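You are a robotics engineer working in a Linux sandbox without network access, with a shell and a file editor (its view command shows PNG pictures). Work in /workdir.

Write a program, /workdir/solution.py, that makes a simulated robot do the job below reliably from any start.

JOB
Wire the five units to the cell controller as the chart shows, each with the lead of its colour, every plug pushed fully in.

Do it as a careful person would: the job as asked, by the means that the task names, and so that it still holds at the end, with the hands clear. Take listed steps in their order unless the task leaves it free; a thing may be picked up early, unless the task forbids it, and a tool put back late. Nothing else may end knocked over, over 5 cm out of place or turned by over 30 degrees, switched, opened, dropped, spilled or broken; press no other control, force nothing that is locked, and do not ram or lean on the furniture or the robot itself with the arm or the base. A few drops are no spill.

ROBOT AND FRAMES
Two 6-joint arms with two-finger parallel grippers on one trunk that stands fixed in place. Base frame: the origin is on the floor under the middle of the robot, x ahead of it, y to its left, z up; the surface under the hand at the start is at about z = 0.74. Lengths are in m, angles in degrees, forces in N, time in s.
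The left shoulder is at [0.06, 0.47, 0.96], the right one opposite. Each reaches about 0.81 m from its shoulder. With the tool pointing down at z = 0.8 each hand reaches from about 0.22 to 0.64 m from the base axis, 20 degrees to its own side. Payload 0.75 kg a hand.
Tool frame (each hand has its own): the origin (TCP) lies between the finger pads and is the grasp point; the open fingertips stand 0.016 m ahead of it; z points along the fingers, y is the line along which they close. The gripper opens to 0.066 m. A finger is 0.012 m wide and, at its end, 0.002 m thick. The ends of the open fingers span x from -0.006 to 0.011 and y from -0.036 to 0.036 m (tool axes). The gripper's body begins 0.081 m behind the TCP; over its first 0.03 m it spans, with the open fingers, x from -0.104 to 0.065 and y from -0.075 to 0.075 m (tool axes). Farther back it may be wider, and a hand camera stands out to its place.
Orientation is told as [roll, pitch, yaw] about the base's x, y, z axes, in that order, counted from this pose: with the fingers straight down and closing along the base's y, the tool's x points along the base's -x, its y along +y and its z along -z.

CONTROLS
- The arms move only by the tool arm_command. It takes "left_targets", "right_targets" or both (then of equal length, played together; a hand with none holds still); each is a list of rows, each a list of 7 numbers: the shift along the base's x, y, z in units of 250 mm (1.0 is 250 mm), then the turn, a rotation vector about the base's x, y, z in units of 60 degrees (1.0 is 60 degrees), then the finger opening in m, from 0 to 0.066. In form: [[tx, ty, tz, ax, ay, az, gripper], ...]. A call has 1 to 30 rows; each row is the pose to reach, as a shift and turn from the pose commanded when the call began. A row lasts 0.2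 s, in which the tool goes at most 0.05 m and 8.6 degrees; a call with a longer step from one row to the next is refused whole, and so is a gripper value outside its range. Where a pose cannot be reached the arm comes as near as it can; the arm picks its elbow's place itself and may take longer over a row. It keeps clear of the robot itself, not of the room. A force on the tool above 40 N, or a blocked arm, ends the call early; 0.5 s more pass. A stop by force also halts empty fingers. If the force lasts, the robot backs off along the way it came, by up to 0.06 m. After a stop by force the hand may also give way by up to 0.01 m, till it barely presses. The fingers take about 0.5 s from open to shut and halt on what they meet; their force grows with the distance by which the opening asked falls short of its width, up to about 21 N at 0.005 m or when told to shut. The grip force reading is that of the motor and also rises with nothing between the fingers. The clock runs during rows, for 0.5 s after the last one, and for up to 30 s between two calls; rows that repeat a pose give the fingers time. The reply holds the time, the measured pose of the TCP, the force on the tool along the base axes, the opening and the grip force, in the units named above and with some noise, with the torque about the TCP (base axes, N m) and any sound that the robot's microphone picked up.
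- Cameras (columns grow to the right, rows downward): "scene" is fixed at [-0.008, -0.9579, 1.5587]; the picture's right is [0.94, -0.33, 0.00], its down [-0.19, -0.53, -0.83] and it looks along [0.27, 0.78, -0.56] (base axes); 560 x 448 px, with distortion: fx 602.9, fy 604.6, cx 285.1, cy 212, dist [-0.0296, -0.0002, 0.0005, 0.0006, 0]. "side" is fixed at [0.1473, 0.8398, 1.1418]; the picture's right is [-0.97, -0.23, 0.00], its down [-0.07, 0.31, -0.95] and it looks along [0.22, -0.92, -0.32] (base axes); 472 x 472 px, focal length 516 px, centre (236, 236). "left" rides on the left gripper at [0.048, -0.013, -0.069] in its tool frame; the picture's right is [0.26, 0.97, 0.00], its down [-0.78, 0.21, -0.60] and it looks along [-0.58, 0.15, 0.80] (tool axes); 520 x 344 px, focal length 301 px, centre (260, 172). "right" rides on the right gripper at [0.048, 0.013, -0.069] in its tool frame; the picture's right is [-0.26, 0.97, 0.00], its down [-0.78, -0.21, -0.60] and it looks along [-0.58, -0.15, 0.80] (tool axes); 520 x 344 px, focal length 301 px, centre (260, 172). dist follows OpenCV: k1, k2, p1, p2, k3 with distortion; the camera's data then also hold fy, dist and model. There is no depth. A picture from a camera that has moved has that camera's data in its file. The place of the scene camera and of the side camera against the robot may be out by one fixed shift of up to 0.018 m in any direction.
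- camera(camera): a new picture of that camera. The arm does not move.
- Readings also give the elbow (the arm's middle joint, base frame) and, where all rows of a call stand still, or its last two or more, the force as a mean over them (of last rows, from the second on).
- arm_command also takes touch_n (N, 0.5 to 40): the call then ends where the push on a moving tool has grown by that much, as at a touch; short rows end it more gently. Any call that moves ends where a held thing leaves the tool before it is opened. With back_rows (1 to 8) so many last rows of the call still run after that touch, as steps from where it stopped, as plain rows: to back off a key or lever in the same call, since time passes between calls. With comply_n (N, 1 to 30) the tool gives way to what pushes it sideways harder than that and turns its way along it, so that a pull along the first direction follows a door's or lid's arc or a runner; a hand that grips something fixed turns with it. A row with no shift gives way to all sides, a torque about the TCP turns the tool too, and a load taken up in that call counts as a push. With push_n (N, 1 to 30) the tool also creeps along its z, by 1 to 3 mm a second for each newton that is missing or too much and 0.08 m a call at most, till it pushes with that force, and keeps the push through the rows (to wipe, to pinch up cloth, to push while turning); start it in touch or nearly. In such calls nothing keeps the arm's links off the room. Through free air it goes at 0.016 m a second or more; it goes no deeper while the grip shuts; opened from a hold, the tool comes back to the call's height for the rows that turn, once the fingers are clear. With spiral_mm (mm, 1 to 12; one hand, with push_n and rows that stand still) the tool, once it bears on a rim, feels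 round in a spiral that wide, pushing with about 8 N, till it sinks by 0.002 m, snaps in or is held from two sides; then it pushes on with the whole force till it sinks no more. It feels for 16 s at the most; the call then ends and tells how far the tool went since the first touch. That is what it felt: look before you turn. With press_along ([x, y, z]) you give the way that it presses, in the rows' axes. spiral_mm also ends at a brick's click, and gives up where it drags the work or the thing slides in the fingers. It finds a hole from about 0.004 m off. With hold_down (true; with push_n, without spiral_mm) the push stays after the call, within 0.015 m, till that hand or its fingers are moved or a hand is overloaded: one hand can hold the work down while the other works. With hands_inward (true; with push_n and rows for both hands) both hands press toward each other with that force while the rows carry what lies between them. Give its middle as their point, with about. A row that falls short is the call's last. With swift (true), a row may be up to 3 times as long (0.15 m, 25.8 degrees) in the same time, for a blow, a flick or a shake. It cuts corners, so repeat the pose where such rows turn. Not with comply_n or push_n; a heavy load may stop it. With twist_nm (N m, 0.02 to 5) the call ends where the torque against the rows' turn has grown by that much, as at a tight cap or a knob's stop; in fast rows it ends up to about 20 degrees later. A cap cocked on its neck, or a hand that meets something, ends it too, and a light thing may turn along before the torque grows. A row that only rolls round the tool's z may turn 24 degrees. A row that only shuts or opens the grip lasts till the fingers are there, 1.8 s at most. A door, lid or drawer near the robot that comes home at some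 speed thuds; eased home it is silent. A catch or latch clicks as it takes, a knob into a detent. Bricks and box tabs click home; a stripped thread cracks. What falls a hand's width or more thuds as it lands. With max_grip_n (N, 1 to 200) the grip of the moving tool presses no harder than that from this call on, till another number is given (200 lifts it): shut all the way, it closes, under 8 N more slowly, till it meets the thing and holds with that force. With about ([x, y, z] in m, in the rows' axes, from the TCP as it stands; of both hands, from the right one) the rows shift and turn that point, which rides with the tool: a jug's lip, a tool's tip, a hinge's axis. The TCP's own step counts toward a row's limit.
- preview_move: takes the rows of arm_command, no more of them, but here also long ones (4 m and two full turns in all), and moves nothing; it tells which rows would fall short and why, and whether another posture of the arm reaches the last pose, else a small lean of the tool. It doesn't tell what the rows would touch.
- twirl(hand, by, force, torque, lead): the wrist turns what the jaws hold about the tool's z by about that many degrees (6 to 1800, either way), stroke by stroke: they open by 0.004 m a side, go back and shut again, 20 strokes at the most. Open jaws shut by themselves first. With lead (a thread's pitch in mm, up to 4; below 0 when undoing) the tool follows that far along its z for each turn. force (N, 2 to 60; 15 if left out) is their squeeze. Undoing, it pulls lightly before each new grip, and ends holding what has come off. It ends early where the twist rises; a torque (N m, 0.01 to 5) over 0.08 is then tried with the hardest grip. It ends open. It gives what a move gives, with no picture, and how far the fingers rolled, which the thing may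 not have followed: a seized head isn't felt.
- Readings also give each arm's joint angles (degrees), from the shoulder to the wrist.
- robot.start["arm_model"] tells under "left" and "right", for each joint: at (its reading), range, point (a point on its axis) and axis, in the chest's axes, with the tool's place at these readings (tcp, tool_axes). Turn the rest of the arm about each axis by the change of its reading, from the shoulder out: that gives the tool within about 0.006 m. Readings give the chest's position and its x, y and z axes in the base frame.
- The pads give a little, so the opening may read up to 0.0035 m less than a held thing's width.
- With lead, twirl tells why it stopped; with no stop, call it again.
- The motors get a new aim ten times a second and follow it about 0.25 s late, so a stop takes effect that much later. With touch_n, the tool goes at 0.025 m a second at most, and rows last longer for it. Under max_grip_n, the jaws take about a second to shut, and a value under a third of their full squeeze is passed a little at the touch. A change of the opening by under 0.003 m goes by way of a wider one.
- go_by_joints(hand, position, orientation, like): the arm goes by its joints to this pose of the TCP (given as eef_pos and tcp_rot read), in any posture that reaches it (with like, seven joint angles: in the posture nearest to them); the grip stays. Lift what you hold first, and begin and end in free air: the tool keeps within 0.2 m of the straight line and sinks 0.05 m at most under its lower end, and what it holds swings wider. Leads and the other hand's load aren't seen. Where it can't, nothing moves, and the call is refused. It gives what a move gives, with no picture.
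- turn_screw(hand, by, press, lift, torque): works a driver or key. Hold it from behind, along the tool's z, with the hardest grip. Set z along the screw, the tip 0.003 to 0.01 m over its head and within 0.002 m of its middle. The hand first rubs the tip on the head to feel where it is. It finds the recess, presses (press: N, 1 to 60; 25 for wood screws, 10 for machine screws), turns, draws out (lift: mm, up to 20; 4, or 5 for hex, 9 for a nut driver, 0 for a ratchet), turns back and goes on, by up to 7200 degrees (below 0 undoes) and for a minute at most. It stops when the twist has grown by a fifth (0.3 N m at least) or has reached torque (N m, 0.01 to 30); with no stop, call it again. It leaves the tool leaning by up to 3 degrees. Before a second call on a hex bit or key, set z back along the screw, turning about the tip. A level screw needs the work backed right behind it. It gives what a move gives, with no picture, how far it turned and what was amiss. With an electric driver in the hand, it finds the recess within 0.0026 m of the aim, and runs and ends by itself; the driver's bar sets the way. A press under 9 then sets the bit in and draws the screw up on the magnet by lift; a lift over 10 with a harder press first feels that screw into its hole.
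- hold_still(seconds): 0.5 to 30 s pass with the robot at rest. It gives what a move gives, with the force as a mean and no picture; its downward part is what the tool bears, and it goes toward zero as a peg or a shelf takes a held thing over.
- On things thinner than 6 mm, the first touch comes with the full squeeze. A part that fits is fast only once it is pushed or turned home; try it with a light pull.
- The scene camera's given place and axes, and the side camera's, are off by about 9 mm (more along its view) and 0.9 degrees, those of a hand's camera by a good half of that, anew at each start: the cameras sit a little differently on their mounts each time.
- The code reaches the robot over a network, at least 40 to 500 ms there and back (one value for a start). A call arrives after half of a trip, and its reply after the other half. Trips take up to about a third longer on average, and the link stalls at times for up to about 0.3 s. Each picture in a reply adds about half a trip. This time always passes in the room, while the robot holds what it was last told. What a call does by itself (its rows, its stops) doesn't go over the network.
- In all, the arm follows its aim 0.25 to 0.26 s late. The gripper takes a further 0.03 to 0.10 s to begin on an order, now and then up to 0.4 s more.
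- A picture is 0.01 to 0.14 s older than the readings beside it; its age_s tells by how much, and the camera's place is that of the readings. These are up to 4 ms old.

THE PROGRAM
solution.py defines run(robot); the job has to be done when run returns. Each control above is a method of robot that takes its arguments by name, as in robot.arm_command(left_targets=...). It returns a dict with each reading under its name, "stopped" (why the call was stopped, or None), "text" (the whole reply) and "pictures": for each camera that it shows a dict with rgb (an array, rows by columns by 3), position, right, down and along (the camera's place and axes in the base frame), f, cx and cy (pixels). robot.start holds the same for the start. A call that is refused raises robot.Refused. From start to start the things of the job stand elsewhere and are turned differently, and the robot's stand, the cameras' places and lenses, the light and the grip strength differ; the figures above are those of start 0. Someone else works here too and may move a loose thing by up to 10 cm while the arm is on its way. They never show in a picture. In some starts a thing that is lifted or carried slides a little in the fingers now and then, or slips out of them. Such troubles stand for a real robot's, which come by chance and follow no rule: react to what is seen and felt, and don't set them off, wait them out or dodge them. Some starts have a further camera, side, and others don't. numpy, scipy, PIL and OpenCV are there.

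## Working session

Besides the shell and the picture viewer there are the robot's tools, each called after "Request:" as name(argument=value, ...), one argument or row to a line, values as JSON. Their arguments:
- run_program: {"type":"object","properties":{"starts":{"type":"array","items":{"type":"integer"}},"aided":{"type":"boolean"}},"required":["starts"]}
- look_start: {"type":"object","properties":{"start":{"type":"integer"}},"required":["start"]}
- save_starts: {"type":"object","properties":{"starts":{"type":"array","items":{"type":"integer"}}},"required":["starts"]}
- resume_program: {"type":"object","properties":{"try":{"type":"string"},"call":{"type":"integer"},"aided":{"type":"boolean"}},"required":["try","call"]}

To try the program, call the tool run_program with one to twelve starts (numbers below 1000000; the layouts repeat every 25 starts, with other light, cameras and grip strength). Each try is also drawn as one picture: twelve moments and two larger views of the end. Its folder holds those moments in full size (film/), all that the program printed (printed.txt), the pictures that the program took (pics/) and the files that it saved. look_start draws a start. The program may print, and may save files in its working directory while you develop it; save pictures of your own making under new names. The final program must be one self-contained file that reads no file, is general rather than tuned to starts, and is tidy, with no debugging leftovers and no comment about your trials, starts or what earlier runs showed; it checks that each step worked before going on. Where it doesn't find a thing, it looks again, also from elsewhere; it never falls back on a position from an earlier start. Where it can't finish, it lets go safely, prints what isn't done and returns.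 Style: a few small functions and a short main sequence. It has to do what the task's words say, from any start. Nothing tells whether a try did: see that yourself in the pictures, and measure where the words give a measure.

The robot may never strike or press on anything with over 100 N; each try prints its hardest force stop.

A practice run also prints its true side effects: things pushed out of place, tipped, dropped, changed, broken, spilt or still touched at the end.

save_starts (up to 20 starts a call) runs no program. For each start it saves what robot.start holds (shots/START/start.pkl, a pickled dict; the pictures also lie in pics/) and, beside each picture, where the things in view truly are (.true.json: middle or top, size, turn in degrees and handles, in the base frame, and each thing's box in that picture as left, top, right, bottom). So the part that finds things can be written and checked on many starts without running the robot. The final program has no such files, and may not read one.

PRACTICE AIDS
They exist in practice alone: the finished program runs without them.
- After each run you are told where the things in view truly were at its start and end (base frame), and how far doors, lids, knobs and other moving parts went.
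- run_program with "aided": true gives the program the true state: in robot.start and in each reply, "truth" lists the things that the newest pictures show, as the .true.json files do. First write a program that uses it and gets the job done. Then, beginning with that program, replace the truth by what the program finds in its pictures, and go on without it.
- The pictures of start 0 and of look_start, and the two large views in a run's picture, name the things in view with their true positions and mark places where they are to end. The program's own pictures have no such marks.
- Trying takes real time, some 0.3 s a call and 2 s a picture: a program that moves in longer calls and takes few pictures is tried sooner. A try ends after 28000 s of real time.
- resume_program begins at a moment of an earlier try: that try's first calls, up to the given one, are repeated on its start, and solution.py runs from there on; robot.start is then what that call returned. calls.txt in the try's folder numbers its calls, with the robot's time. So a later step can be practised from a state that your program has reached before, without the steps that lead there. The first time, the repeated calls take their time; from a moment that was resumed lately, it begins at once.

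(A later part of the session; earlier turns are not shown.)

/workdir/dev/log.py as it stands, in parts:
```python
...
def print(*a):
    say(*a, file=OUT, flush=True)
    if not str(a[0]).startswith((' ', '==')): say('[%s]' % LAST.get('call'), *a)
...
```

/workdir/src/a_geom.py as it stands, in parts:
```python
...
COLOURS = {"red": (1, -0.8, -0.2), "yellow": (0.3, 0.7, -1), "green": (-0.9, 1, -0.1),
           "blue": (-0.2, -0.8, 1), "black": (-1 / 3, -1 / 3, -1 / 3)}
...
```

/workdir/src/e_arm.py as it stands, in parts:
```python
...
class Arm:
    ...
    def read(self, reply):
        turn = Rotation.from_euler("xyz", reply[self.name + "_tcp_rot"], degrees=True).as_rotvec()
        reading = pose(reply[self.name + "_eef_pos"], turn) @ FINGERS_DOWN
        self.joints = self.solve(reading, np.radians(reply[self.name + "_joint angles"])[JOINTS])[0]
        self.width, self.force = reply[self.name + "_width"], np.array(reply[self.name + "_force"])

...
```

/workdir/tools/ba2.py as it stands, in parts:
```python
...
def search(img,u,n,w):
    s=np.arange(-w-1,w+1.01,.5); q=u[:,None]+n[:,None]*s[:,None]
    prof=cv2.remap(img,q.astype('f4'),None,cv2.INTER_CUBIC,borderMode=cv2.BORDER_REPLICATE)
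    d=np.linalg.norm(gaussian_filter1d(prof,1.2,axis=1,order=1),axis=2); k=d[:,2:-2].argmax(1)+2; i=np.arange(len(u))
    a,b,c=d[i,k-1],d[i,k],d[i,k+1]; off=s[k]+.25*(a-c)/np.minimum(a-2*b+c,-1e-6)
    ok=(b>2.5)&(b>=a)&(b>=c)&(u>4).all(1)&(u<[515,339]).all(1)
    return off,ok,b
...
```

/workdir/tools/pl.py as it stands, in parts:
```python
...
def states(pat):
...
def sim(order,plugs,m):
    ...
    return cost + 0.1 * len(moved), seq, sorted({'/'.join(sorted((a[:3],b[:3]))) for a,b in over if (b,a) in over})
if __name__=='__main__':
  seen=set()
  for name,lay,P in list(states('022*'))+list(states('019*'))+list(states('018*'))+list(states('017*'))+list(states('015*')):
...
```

View /workdir/view/a.png

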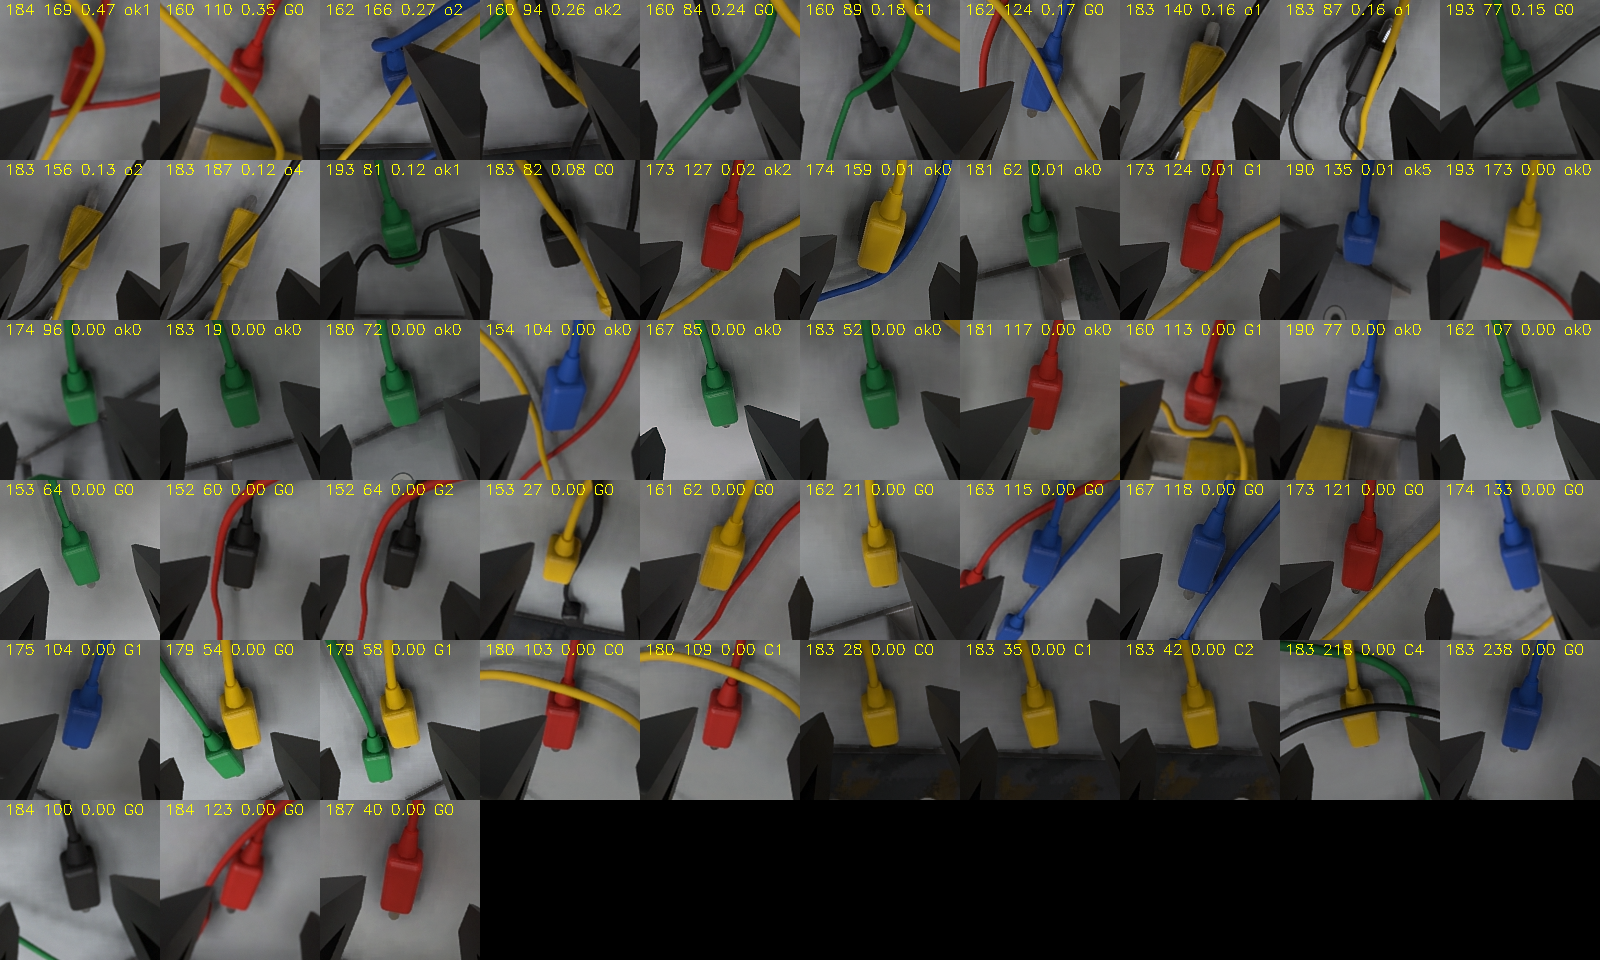

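```bash
cd /workdir && for a in 022_start153:64 022_start162:21 022_start174:133 023_start175:104 023_start183:238 023_start184:100 023_start187:40; do echo "--- $a"; grep -A16 "^ look ${a#*:} " runs/${a%:*}/log.txt | grep -v "^ look" | cut -c1-150 | sed '/Trying/q' | tail -9; done
```

```text
--- 022_start153:64
     grip 0.032  w 32.1
   lying green [-119.9 -269.2    6.9   -0.9    0.8   36.4] tip [-100.6 -254.9    6.5] 0.78 d [ 1.7  0.  -0.6 -0.6  1.   1.6]
     move r   [ 0.4  0.1 -1.8 -0.   0.  -0.3] q [124.  18.  17. -38.] F [-8.7 -3.5  6.2]
     move r   [ 0.3  0.3 -0.4  0.1 -0.2 -0.1] q [124.  20.  16. -40.] F [-2.2 -0.4  4.6]
     grip 0.0 5 w 21.8
     move r  0 [-0.3  0.2 -0.   0.   0.1  0.5] q [124.  21.  16. -41.] F [-4.3  0.1  0. ]
     grip 0.032  w 31.7
     move r   [ 4.   0.5  1.  -0.1 -0.1  0.5] q [127.  17.  20. -38.] F [11.3  4.3 -9.7]
Trying again: the green plug could not be gripped
--- 022_start162:21
     grip 0.032  w 32.3
   lying yellow [ -53.4 -147.8    7.2    0.5    1.1  -17.3] tip [ -30.5 -154.9    6.8] 0.89 d [-0.2 -0.  -0.3  0.4  1.1 -0.5]
     move r   [ 1.   0.9  1.3 -0.2 -0.3  0.5] q [ 85. -28.  46.  88.] F [0.8 0.9 5.2]
     move r   [-0.3  0.8  0.3  0.1  0.1  0.2] q [ 85. -28.  46.  89.] F [1.9 3.3 4.1]
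     grip 0.0 5 w 17.4
     move r  0 [ 0.3  0.4  0.4  0.2 -0.4 -0.2] q [ 86. -29.  45.  90.] F [5.2 7.1 0.5]
     grip 0.032  w 31.5
     move r   [ 0.6  0.3 -0.9  0.1  0.1  0. ] q [ 88. -28.  48.  90.] F [ 9.  10.6 -6.8]
Trying again: the yellow plug could not be gripped
--- 022_start174:133
     grip 0.032  w 32.1
   lying blue [-208.6  -23.7    8.     0.5    0.1  -11.7] tip [-185.1  -28.6    8. ] 0.83 d [-1.  -0.6  0.5  0.5  0.1  0.2]
     move r   [-0.2  1.   0.2 -0.1 -0.2 -0.2] q [ 68. -28.  59.  97.] F [1.2 4.6 4.6]
     move r   [ 0.   0.4  0.7 -0.1 -0.1  0. ] q [ 68. -28.  58.  97.] F [-0.6  4.   7.1]
     grip 0.0 5 w 25.6
     move r  0 [ 0.4  0.2  0.1  0.1 -0.   0. ] q [ 69. -28.  58.  97.] F [2.1 9.6 1.2]
     grip 0.032  w 32.3
     move r   [ 0.   0.1 -3.2 -0.2  0.   0.1] q [ 70. -27.  61.  97.] F [ 5.9 17.6 -6.3]
Trying again: the blue plug could not be gripped
--- 023_start175:104
     grip 0.0175  w 16.9
     move l   [ 3.1 -0.8  4.9 -0.  -0.9 -0.2] q [117. -48.  36. 108.] F [-8.8  4.9 12.9]
     move l   [ 3.8 -0.7 10.5 -0.1 -1.1 -0.1] q [117. -48.  36. 109.] F [-14.3   7.4  27.7]
STOP stopped in row 3 (left hand): the force on the tool passed its limit at 40 N (the readings are from after the stop); the commanded pose is now th
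     move l STOPPED  [ 5.1 -1.9 10.8 -0.3 -1.3 -0.3] q [117. -49.  36. 109.] F [ 1.  -1.4  3.5]
     grip 0.0 5 w 0.1
     grip 0.0  w 0.1
     move l  0 [ 1.7 -1.5 -0.2 -0.6  0.3  0.4] q [117. -47.  36. 107.] F [-13.2   9.4  14.2]
     grip 0.032  w 32.2
--- 023_start183:238
     grip 0.032  w 32.3
   lying blue [-88.7 310.6   7.6  -1.6   0.1  41.1] tip [-70.6 326.4   7.4] 0.92 d [-0.5  0.   0.1 -1.4  0.6 -0.5]
     move l   [ 0.4  0.6  0.5  0.2 -0.1  0.3] q [112. -43.  36. 110.] F [ 1.  -0.5  4.6]
     move l   [-0.5  1.  -0.3  0.2  0.1  0.3] q [112. -44.  36. 111.] F [-2.9  1.   5.9]
     grip 0.0 5 w 27.4
     move l  0 [ 0.9  0.1  0.2 -0.2 -0.3  0.1] q [112. -44.  35. 111.] F [ 2.6 -0.2  0.1]
     grip 0.032  w 31.7
     move l   [ 3.3 -3.3  1.5 -0.7 -0.5  0.1] q [113. -40.  39. 109.] F [ 9.8 -5.  -8.7]
Trying again: the blue plug could not be gripped
--- 023_start184:100
     grip 0.032  w 32.1
   lying black [ -87.9 -233.7    7.9   -0.     0.1  -49. ] tip [ -72.1 -251.8    7.8] 0.84 d [-0.5 -0.4  0.4 -0.   0.  -0. ]
     move r   [ 0.3  1.6  1.6 -0.  -0.2  0.3] q [ 86. -31.  59. 120.] F [2.3 4.2 4.1]
     move r   [ 0.7 -0.1  0.5  0.1  0.1  0.2] q [ 86. -31.  58. 120.] F [-3.4 -3.1  7.6]
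     grip 0.0 5 w 22.3
     move r  0 [-0.1 -0.1  0.1 -0.  -0.  -0. ] q [ 86. -31.  58. 120.] F [-2.3 -3.2 -0.6]
     grip 0.032  w 31.9
     move r   [-1.9 -0.3 -4.3 -0.3  0.5 -0.4] q [ 85. -29.  63. 120.] F [-1.2 -3.8 -7.1]
Trying again: the black plug could not be gripped
--- 023_start187:40
     grip 0.032  w 31.9
   lying red [-75.7 146.6   7.2  -1.3   0.6  18.6] tip [-52.9 154.2   6.9] 0.89 d [ 0.7 -0.1 -0.3 -1.2  0.8 -0.1]
     move l   [-0.3 -1.1  0.7  0.3  0.3  0. ] q [100. -25.  37.  85.] F [-7.1  5.7  4.6]
     move l   [ 0.4 -1.1 -0.9 -0.1 -0.2  0. ] q [101. -26.  36.  86.] F [ 1.3 -0.6  4.6]
     grip 0.0 5 w 21.0
     move l  0 [ 0.2 -0.3  0.4 -0.1 -0.   0.1] q [101. -27.  36.  87.] F [ 3.  -3.6 -0.4]
     grip 0.032  w 31.5
     move l   [ 0.6  0.7 -0.7  0.3 -0.1 -0.1] q [103. -26.  39.  87.] F [ 9.1 -8.9 -7.1]
Trying again: the red plug could not be gripped
```

```bash
cd /workdir && for r in runs/02[23]*; do grep -B4 "^STOP" $r/log.txt | cut -c1-130 | sed "s/^/${r:14} /"; done | head -80
```

```text
153    held yellow [-20.5  24.7  42.1   9.4   0.4  -0.3] tip [ 3.5 24.6 41.9] 0.89 d [ 0.  -0.1 -0.1 -0.2  0.1 -0.1]
153 == push_home t=395 call 208 right IN 2 10
153  SOUND heard snap
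153      move r  6 [-0.7 -0.2  0.5 -0.6  0.2  0. ] q [ 68. -33.  34.  71.] F [-20.4 -15.8   6.2]
153 STOP stopped in row 3 (right hand): the force on the tool passed its limit at 40 N (the readings are from after the stop); the com
154 == push_home t=202 call 110 right OUT 1 10
154      move r  6 [ 0.2 -1.9 -0.8 -0.   0.2 -0.4] q [ 69. -17.  34.  58.] F [-9.4 -4.1  5.7]
154      move r  9 [-1.4 -1.8 -0.8 -0.1  0.3 -0.3] q [ 69. -17.  34.  58.] F [-27.4 -19.6   3.4]
154      move r  12 [-0.2 -1.8 -0.7 -0.2  0.3  0.1] q [ 68. -16.  34.  57.] F [-26.2 -15.7   1.7]
154 STOP stopped in row 3 (right hand): the force on the tool passed its limit at 40 N (the readings are from after the stop); the com
160 == push_home t=869 call 509 left IN 1 -10
160      move l  6 [-1.8 -0.3 -0.2  0.4  0.3 -0.2] q [ 61. -24.  45.  60.] F [-26.4  19.4   3.7]
160  SOUND heard snap
160      move l  9 [-0.5 -0.4 -0.6  0.1  0.2 -0.1] q [ 61. -24.  45.  60.] F [-19.7  10.8   3. ]
160 STOP stopped in row 3 (left hand): the force on the tool passed its limit at 40 N (the readings are from after the stop); the comm
162  look 173 r call 660 seen 0 corr [0. 0. 0. 0. 0. 0.] w 13.8
162    held blue [-111.1   68.1   40.6    2.7   -5.5   48.7] tip [-95.4  86.1  43.1] 0.79 d [ 0.4 -0.3  4.1  0.1 -6.9 -1.8]
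162 == draw_out t=1139 call 660 right blue -11
162 == plug_in t=1139 call 660 right DOOR 30 0
162 STOP stopped in row 12 (right hand): the held thing left the tool; the commanded pose is now the measured one
163      move l   [-1.5  0.7  0.5 -0.1  0.4  0.3] q [123. -48.  33. 111.] F [-7.5  6.5  4.6]
163      grip 0.0175  w 17.1
163      move l   [ 1.2 -1.8  3.9 -0.  -0.5 -0.3] q [122. -50.  32. 113.] F [-6.1  3.3 12.3]
163      move l   [ 4.1 -5.3  6.9 -0.5 -0.9 -0.5] q [122. -50.  31. 114.] F [-10.    3.2  19.9]
163 STOP stopped in row 3 (left hand): the held thing left the tool; the commanded pose is now the measured one
174  look 171 r call 596 seen 0 corr [0. 0. 0. 0. 0. 0.] w 13.8
174    held yellow [-21.   24.8  41.   29.6   0.1  -0. ] tip [ 3.  24.8 41. ] 0.84 d [-0.2 -0.   0.  -0.5 -0.  -0.1]
174 == push_home t=971 call 596 right IN 2 30
174      move r  6 [-2.5 -0.5 -0.9 -0.3  0.3  0. ] q [ 55. -18.  22.  74.] F [-22.6 -19.5   7.5]
174 STOP stopped in row 4 (right hand): the force on the tool passed its limit at 40 N (the readings are from after the stop); the com
175      move l   [ 0.  -0.3  0.  -0.1 -0.1 -0.1] q [118. -47.  36. 107.] F [-6.5  4.2  1.2]
175      grip 0.0175  w 16.9
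175      move l   [ 3.1 -0.8  4.9 -0.  -0.9 -0.2] q [117. -48.  36. 108.] F [-8.8  4.9 12.9]
175      move l   [ 3.8 -0.7 10.5 -0.1 -1.1 -0.1] q [117. -48.  36. 109.] F [-14.3   7.4  27.7]
175 STOP stopped in row 3 (left hand): the force on the tool passed its limit at 40 N (the readings are from after the stop); the comm
179      move r   [ 1.7  1.4  4.1  0.1 -0.5  0.5] q [111. -49.  38. 112.] F [-0.7  0.6 10. ]
179      move r   [ 2.9  1.7 10.   0.  -0.9  0.4] q [111. -50.  39. 113.] F [-16.5  -5.8  24.6]
179      move r   [ 3.4  1.5  9.8  0.2 -1.1  0.1] q [111. -50.  38. 113.] F [-16.7  -7.6  30.8]
179      grip 0.0 5 w 13.5
179 STOP stopped in row 2 (right hand): the force on the tool passed its limit at 44 N (the readings are from after the stop); the com
181      move l  6 [ 0.1  1.2 -0.5  0.3  0.3  0.4] q [56. -5. 51. 46.] F [-30.8  22.2   4.5]
181      move l  9 [ 0.   1.1 -0.9  0.3  0.2  0.3] q [56. -5. 51. 45.] F [-28.5  18.5   2.5]
181  SOUND heard snap
181      move l  12 [ 0.4  1.4 -0.9  0.2  0.1  0.2] q [55. -5. 51. 45.] F [-18.8   7.2   2.7]
181 STOP stopped in row 2 (left hand): the force on the tool passed its limit at 40 N (the readings are from after the stop); the comm
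183      move l  6 [-1.1 -0.2 -0.4  0.2  0.4  0.1] q [ 68. -29.  48.  66.] F [-8.8  1.4  5.9]
183      move l  9 [-1.2  0.  -0.5  0.1  0.  -0.1] q [ 68. -29.  47.  66.] F [-19.4  10.8   2.8]
183  SOUND heard snap
183      move l  12 [-0.9  0.1 -0.4  0.2  0.2  0. ] q [ 67. -29.  48.  66.] F [-22.2   8.6   1.9]
183 STOP stopped in row 2 (left hand): the force on the tool passed its limit at 40 N (the readings are from after the stop); the comm
193      move r  6 [-1.4 -0.5 -0.9 -0.4  0.4 -0.1] q [75. -7. 48. 50.] F [-11.   -4.9  -4.4]
193      move r  9 [-2.  -0.5 -1.2 -0.2  0.2 -0.3] q [75. -7. 48. 51.] F [-19.8 -10.4   3. ]
193      move r  12 [-1.9 -0.7 -1.2 -0.2  0.3  0. ] q [74. -7. 48. 50.] F [-29.8 -15.8   1.7]
193      move r  15 [-2.3 -0.5 -1.1 -0.4  0.4  0.3] q [74. -7. 49. 50.] F [-35.8 -17.3   1.1]
193 STOP stopped in row 3 (right hand): the force on the tool passed its limit at 40 N (the readings are from after the stop); the com
```

```bash
cd /workdir && python - <<'E'
import glob,re
for f in sorted(glob.glob('runs/0[12][0-9]*/log.txt')):
    L=open(f).read().split('\n')
    for i,l in enumerate(L):
        if l.startswith('== pull_back'):
            m=re.search(r"call (\d+) \('(\w+)', \[(.*?)\]",l); seg=[]
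            for x in L[i+1:]:
                seg.append(x)
                if x.startswith('Trying'): break
            g=[x.split()[-1] for x in seg if 'grip 0.0 ' in x]
            if not g: continue
            mv=[re.search(r'\[(.*?)\]',x)[1].split()[:3] for x in seg if x.startswith('     move')]
            nx=next((x for x in L[i+len(seg):] if x.startswith('== job')),'')
            print(f[5:17],m[1],m[2],m[3],'w',g,'err',mv[-6:-4],'->',re.findall(m[2][:3]+r'\((.*?)\)',nx))
E
```

```text
017_start112 389 blue -23.0, 390.0, 49.0 w ['14.7'] err [['1.1', '-2.2', '-1.'], ['-6.6', '3.5', '0.']] -> ['-59 321 48', '-150 15 0']
017_start112 400 blue -59.0, 321.0, 49.0 w ['3.9'] err [['2.2', '-3.', '-2.1'], ['-8.', '2.8', '-3.4']] -> ['-109 272 27', '-150 15 0']
017_start118 192 black -65.0, 35.0, 29.0 w ['1.9'] err [['2.5', '-1.1', '6.4'], ['-4.1', '4.1', '-5.8']] -> ['-83 -70 12', '-141 3 18']
017_start118 561 blue -86.0, -192.0, -38.0 w ['13.3'] err [['3.', '1.9', '-1.5'], ['-8.1', '-6.3', '-10.3']] -> ['-153 -127 8']
017_start118 660 black -145.0, 4.0, 77.0 w ['1.6'] err [['0.6', '-1.1', '-1.4'], ['0.6', '-1.5', '-0.5']] -> ['-161 -89 19']
018_start128 247 black -48.0, 198.0, -15.0 w ['2.1'] err [['-5.1', '4.9', '-0.3'], ['-2.3', '1.1', '1.6']] -> ['-138 -68 -40', '-86 188 103']
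018_start128 301 black -82.0, 189.0, 123.0 w ['0.4'] err [['-5.6', '6.', '-7.4'], ['-1.7', '0.8', '1.5']] -> ['-138 -62 -48', '-81 189 122']
018_start138 165 yellow -118.0, -101.0, -22.0 w ['2.6'] err [['-3.', '-2.7', '-1.3'], ['-2.7', '-0.7', '0.6']] -> ['-165 -69 -23', '-156 -173 -23']
018_start138 395 blue -144.0, 14.0, -2.0 w ['1.1'] err [['-5.', '5.', '-2.5'], ['-2.1', '1.2', '0.9']] -> ['-190 83 34']
018_start144 260 black -46.0, -31.0, -0.0 w ['1.3'] err [['-3.1', '-1.7', '-3.2'], ['-3.1', '0.8', '-0.']] -> ['-183 6 -24']
022_start160 420 red -49.0, 185.0, -9.0 w ['2.6'] err [['-7.3', '5.4', '-7.4'], ['-2.', '0.9', '2.5']] -> ['-187 205 3']
022_start160 444 red -188.0, 205.0, 4.0 w ['2.5'] err [['-6.', '7.5', '-7.3'], ['-4.3', '4.', '2.7']] -> ['-202 201 4']
022_start162 498 blue -14.0, 385.0, 63.0 w ['2.7'] err [['-7.5', '3.7', '-1.4'], ['-1.', '0.6', '1.9']] -> ['-56 322 51', '-150 1 0']
022_start162 510 blue -57.0, 322.0, 52.0 w ['3.0'] err [['-7.3', '3.1', '-4.8'], ['-2.7', '0.7', '1.5']] -> ['-101 271 33', '-150 1 0']
022_start162 551 blue -48.0, 10.0, -21.0 w ['4.4'] err [['-4.9', '8.', '-4.7'], ['2.', '-3.3', '2.4']] -> ['-119 57 32']
022_start162 635 blue -101.0, 90.0, 59.0 w ['1.1'] err [['-2.7', '2.4', '-0.8'], ['-1.8', '0.2', '1.9']] -> ['-104 75 44']
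023_start175 358 blue -20.0, 328.0, 39.0 w ['2.7'] err [['-3.8', '2.', '-0.6'], ['-3.2', '1.3', '2.2']] -> ['-79 276 38', '-150 -12 0']
023_start183 147 yellow -32.0, -87.0, 25.0 w ['2.5'] err [['-3.3', '-4.8', '-3.6'], ['-1.7', '-1.2', '0.8']] -> ['-167 -160 27', '-56 -38 24']
023_start187 493 blue -30.0, 390.0, 38.0 w ['5.1'] err [['-3.5', '4.', '1.6'], ['-1.7', '2.6', '3.4']] -> ['-81 344 38', '-150 -12 0']
023_start190 443 blue -20.0, 310.0, 46.0 w ['0.3'] err [['-8.6', '8.5', '-6.5'], ['-4.6', '2.5', '4.3']] -> ['-19 309 44', '-150 -12 -24']
023_start190 455 blue -19.0, 309.0, 44.0 w ['0.1'] err [['-9.', '10.6', '-7.4'], ['-3.3', '1.9', '4.4']] -> ['-19 309 44', '-150 -12 -24']
023_start190 467 blue -19.0, 309.0, 45.0 w ['0.0'] err [['-8.8', '11.1', '-8.6'], ['-2.8', '2.2', '3.']] -> ['-20 308 43', '-150 -12 -24']
023_start190 479 blue -20.0, 308.0, 44.0 w ['0.0'] err [['-9.2', '9.4', '-6.8'], ['-2.7', '0.2', '4.7']] -> ['-21 306 43', '-150 -12 -24']
023_start190 491 blue -22.0, 307.0, 43.0 w ['0.0'] err [['-6.7', '9.9', '-7.2'], ['-2.1', '3.1', '4.7']] -> ['-25 303 42', '-150 -12 -24']
```

```bash
cd /workdir && cat > tools/pl2.py <<'E'
exec(open('tools/pl.py').read().split("if __name__=='__main__':\n  seen")[0])
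src=open('src/f_plan.py').read()
exec(src.replace("< 0.11]","< REACH]"))
seen=set()
for name,lay,P in list(states('023*'))+list(states('022*'))+list(states('019*'))+list(states('018*'))+list(states('017*')):
    if lay in seen: continue
    seen.add(lay); last=None
    for REACH in (.11,0):
        o=min(permutations(COLOURS),key=lambda o:sim(o,P,0)[0]); c,s,h=sim(o,P,0)
        if last is None or c<last-.01: print(name,lay,REACH,'%.2f'%c,' '.join(s),h)
        last=c
E
python tools/pl2.py
```

```text
023_start175 0 0.11 0.34 24V OUT1 STOP@84 IN2 STOP LAMP HORN OUT3 DOOR@15 IN1 DOOR SUPPLY ['red/yel']
023_start177 2 0.11 0.30 HORN@-84 OUT1 24V STOP@84 IN2 STOP OUT3 LAMP HORN DOOR@15 SUPPLY IN1 DOOR []
023_start179 4 0.11 0.45 OUT1 24V STOP@84 IN2 DOOR@230 STOP OUT3 LAMP HORN DOOR@15 IN1 DOOR SUPPLY ['red/yel']
023_start180 5 0.11 0.48 OUT1 SUPPLY@140 24V STOP@84 IN2 STOP OUT3 LAMP HORN DOOR@15 SUPPLY IN1 DOOR ['red/yel']
023_start181 6 0.11 0.35 24V STOP HORN@-48 OUT1 IN2 OUT3 LAMP HORN DOOR@15 IN1 DOOR SUPPLY ['red/yel']
023_start182 7 0.11 0.44 24V HORN@-36 OUT1 STOP@84 IN2 STOP OUT3 LAMP HORN DOOR@15 IN1 DOOR SUPPLY ['red/yel']
023_start183 8 0.11 0.88 LAMP IN2@-104 OUT3 HORN@-134 STOP@-39 OUT1 HORN 24V STOP@84 IN2 DOOR@15 IN1 DOOR SUPPLY STOP ['bla/yel']
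023_start184 9 0.11 1.00 OUT1 STOP@141 IN2 STOP OUT3 LAMP HORN DOOR@15 SUPPLY@185 24V IN1 DOOR SUPPLY ['blu/yel', 'red/yel']
023_start187 12 0.11 0.40 DOOR@323 SUPPLY 24V STOP@84 HORN@-84 OUT1 IN2 STOP OUT3 LAMP HORN DOOR@15 IN1 DOOR []
023_start190 15 0.11 0.61 24V HORN@-84 OUT1 STOP@84 IN2 SUPPLY@214 DOOR@249 STOP LAMP OUT3 HORN DOOR@15 IN1 DOOR SUPPLY ['red/yel']
023_start191 16 0.11 0.43 24V HORN@-84 OUT1 STOP@84 IN2 STOP LAMP OUT3 HORN DOOR@15 IN1 DOOR SUPPLY ['red/yel']
023_start193 18 0.11 1.10 HORN@-35 OUT1 STOP@84 IN2 STOP OUT3 LAMP HORN DOOR@15 SUPPLY@185 24V IN1 DOOR SUPPLY ['blu/yel', 'red/yel']
023_start193 18 0 0.94 HORN@-84 OUT1 OUT3@-215 LAMP HORN STOP@84 IN2 OUT3 DOOR@15 SUPPLY@185 24V IN1 DOOR SUPPLY STOP ['bla/yel']
022_start151 1 0.11 0.34 24V STOP@84 OUT1 IN2 STOP LAMP OUT3 HORN DOOR@15 SUPPLY IN1 DOOR ['red/yel']
022_start153 3 0.11 0.34 24V STOP HORN@-43 OUT1 IN2 OUT3 LAMP HORN DOOR@15 SUPPLY IN1 DOOR ['red/yel']
022_start160 10 0.11 0.44 24V HORN@-40 OUT1 STOP@84 OUT3 IN2 STOP LAMP HORN DOOR@15 SUPPLY IN1 DOOR ['red/yel']
022_start161 11 0.11 0.40 24V HORN@-84 OUT1 STOP@84 IN2 SUPPLY@255 STOP LAMP OUT3 HORN DOOR@15 IN1 DOOR SUPPLY []
022_start163 13 0.11 0.30 OUT1 24V STOP@84 IN2 STOP HORN@-73 OUT3 LAMP HORN DOOR@15 IN1 DOOR SUPPLY []
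022_start164 14 0.11 0.38 OUT1 24V STOP@84 IN2 STOP OUT3 LAMP HORN DOOR@15 SUPPLY IN1 DOOR ['red/yel']
022_start167 17 0.11 0.30 SUPPLY 24V HORN@-38 OUT1 STOP@84 IN2 STOP LAMP OUT3 HORN DOOR@15 IN1 DOOR []
022_start173 23 0.11 0.44 HORN@-84 OUT1 24V STOP@84 IN2 STOP OUT3 LAMP HORN DOOR@15 IN1 DOOR SUPPLY ['red/yel']
022_start174 24 0.11 0.92 LAMP HORN@-138 OUT1 HORN STOP@84 IN2 OUT3 DOOR@15 SUPPLY@185 24V IN1 DOOR SUPPLY STOP ['bla/yel']
018_start144 19 0.11 0.43 24V OUT1 STOP@84 IN2 SUPPLY@192 STOP OUT3 LAMP HORN DOOR@15 IN1 DOOR SUPPLY ['red/yel']
018_start145 20 0.11 0.44 24V OUT1 STOP@84 IN2 SUPPLY@177 STOP LAMP OUT3 HORN DOOR@15 IN1 DOOR SUPPLY ['red/yel']
017_start121 21 0.11 0.54 SUPPLY@185 24V HORN@-35 OUT1 STOP@84 IN2 STOP LAMP OUT3 HORN DOOR@15 IN1 DOOR SUPPLY ['red/yel']
017_start122 22 0.11 0.56 SUPPLY@164 24V HORN@-84 OUT1 STOP@84 IN2 STOP OUT3 LAMP HORN DOOR@15 IN1 DOOR SUPPLY ['red/yel']
```

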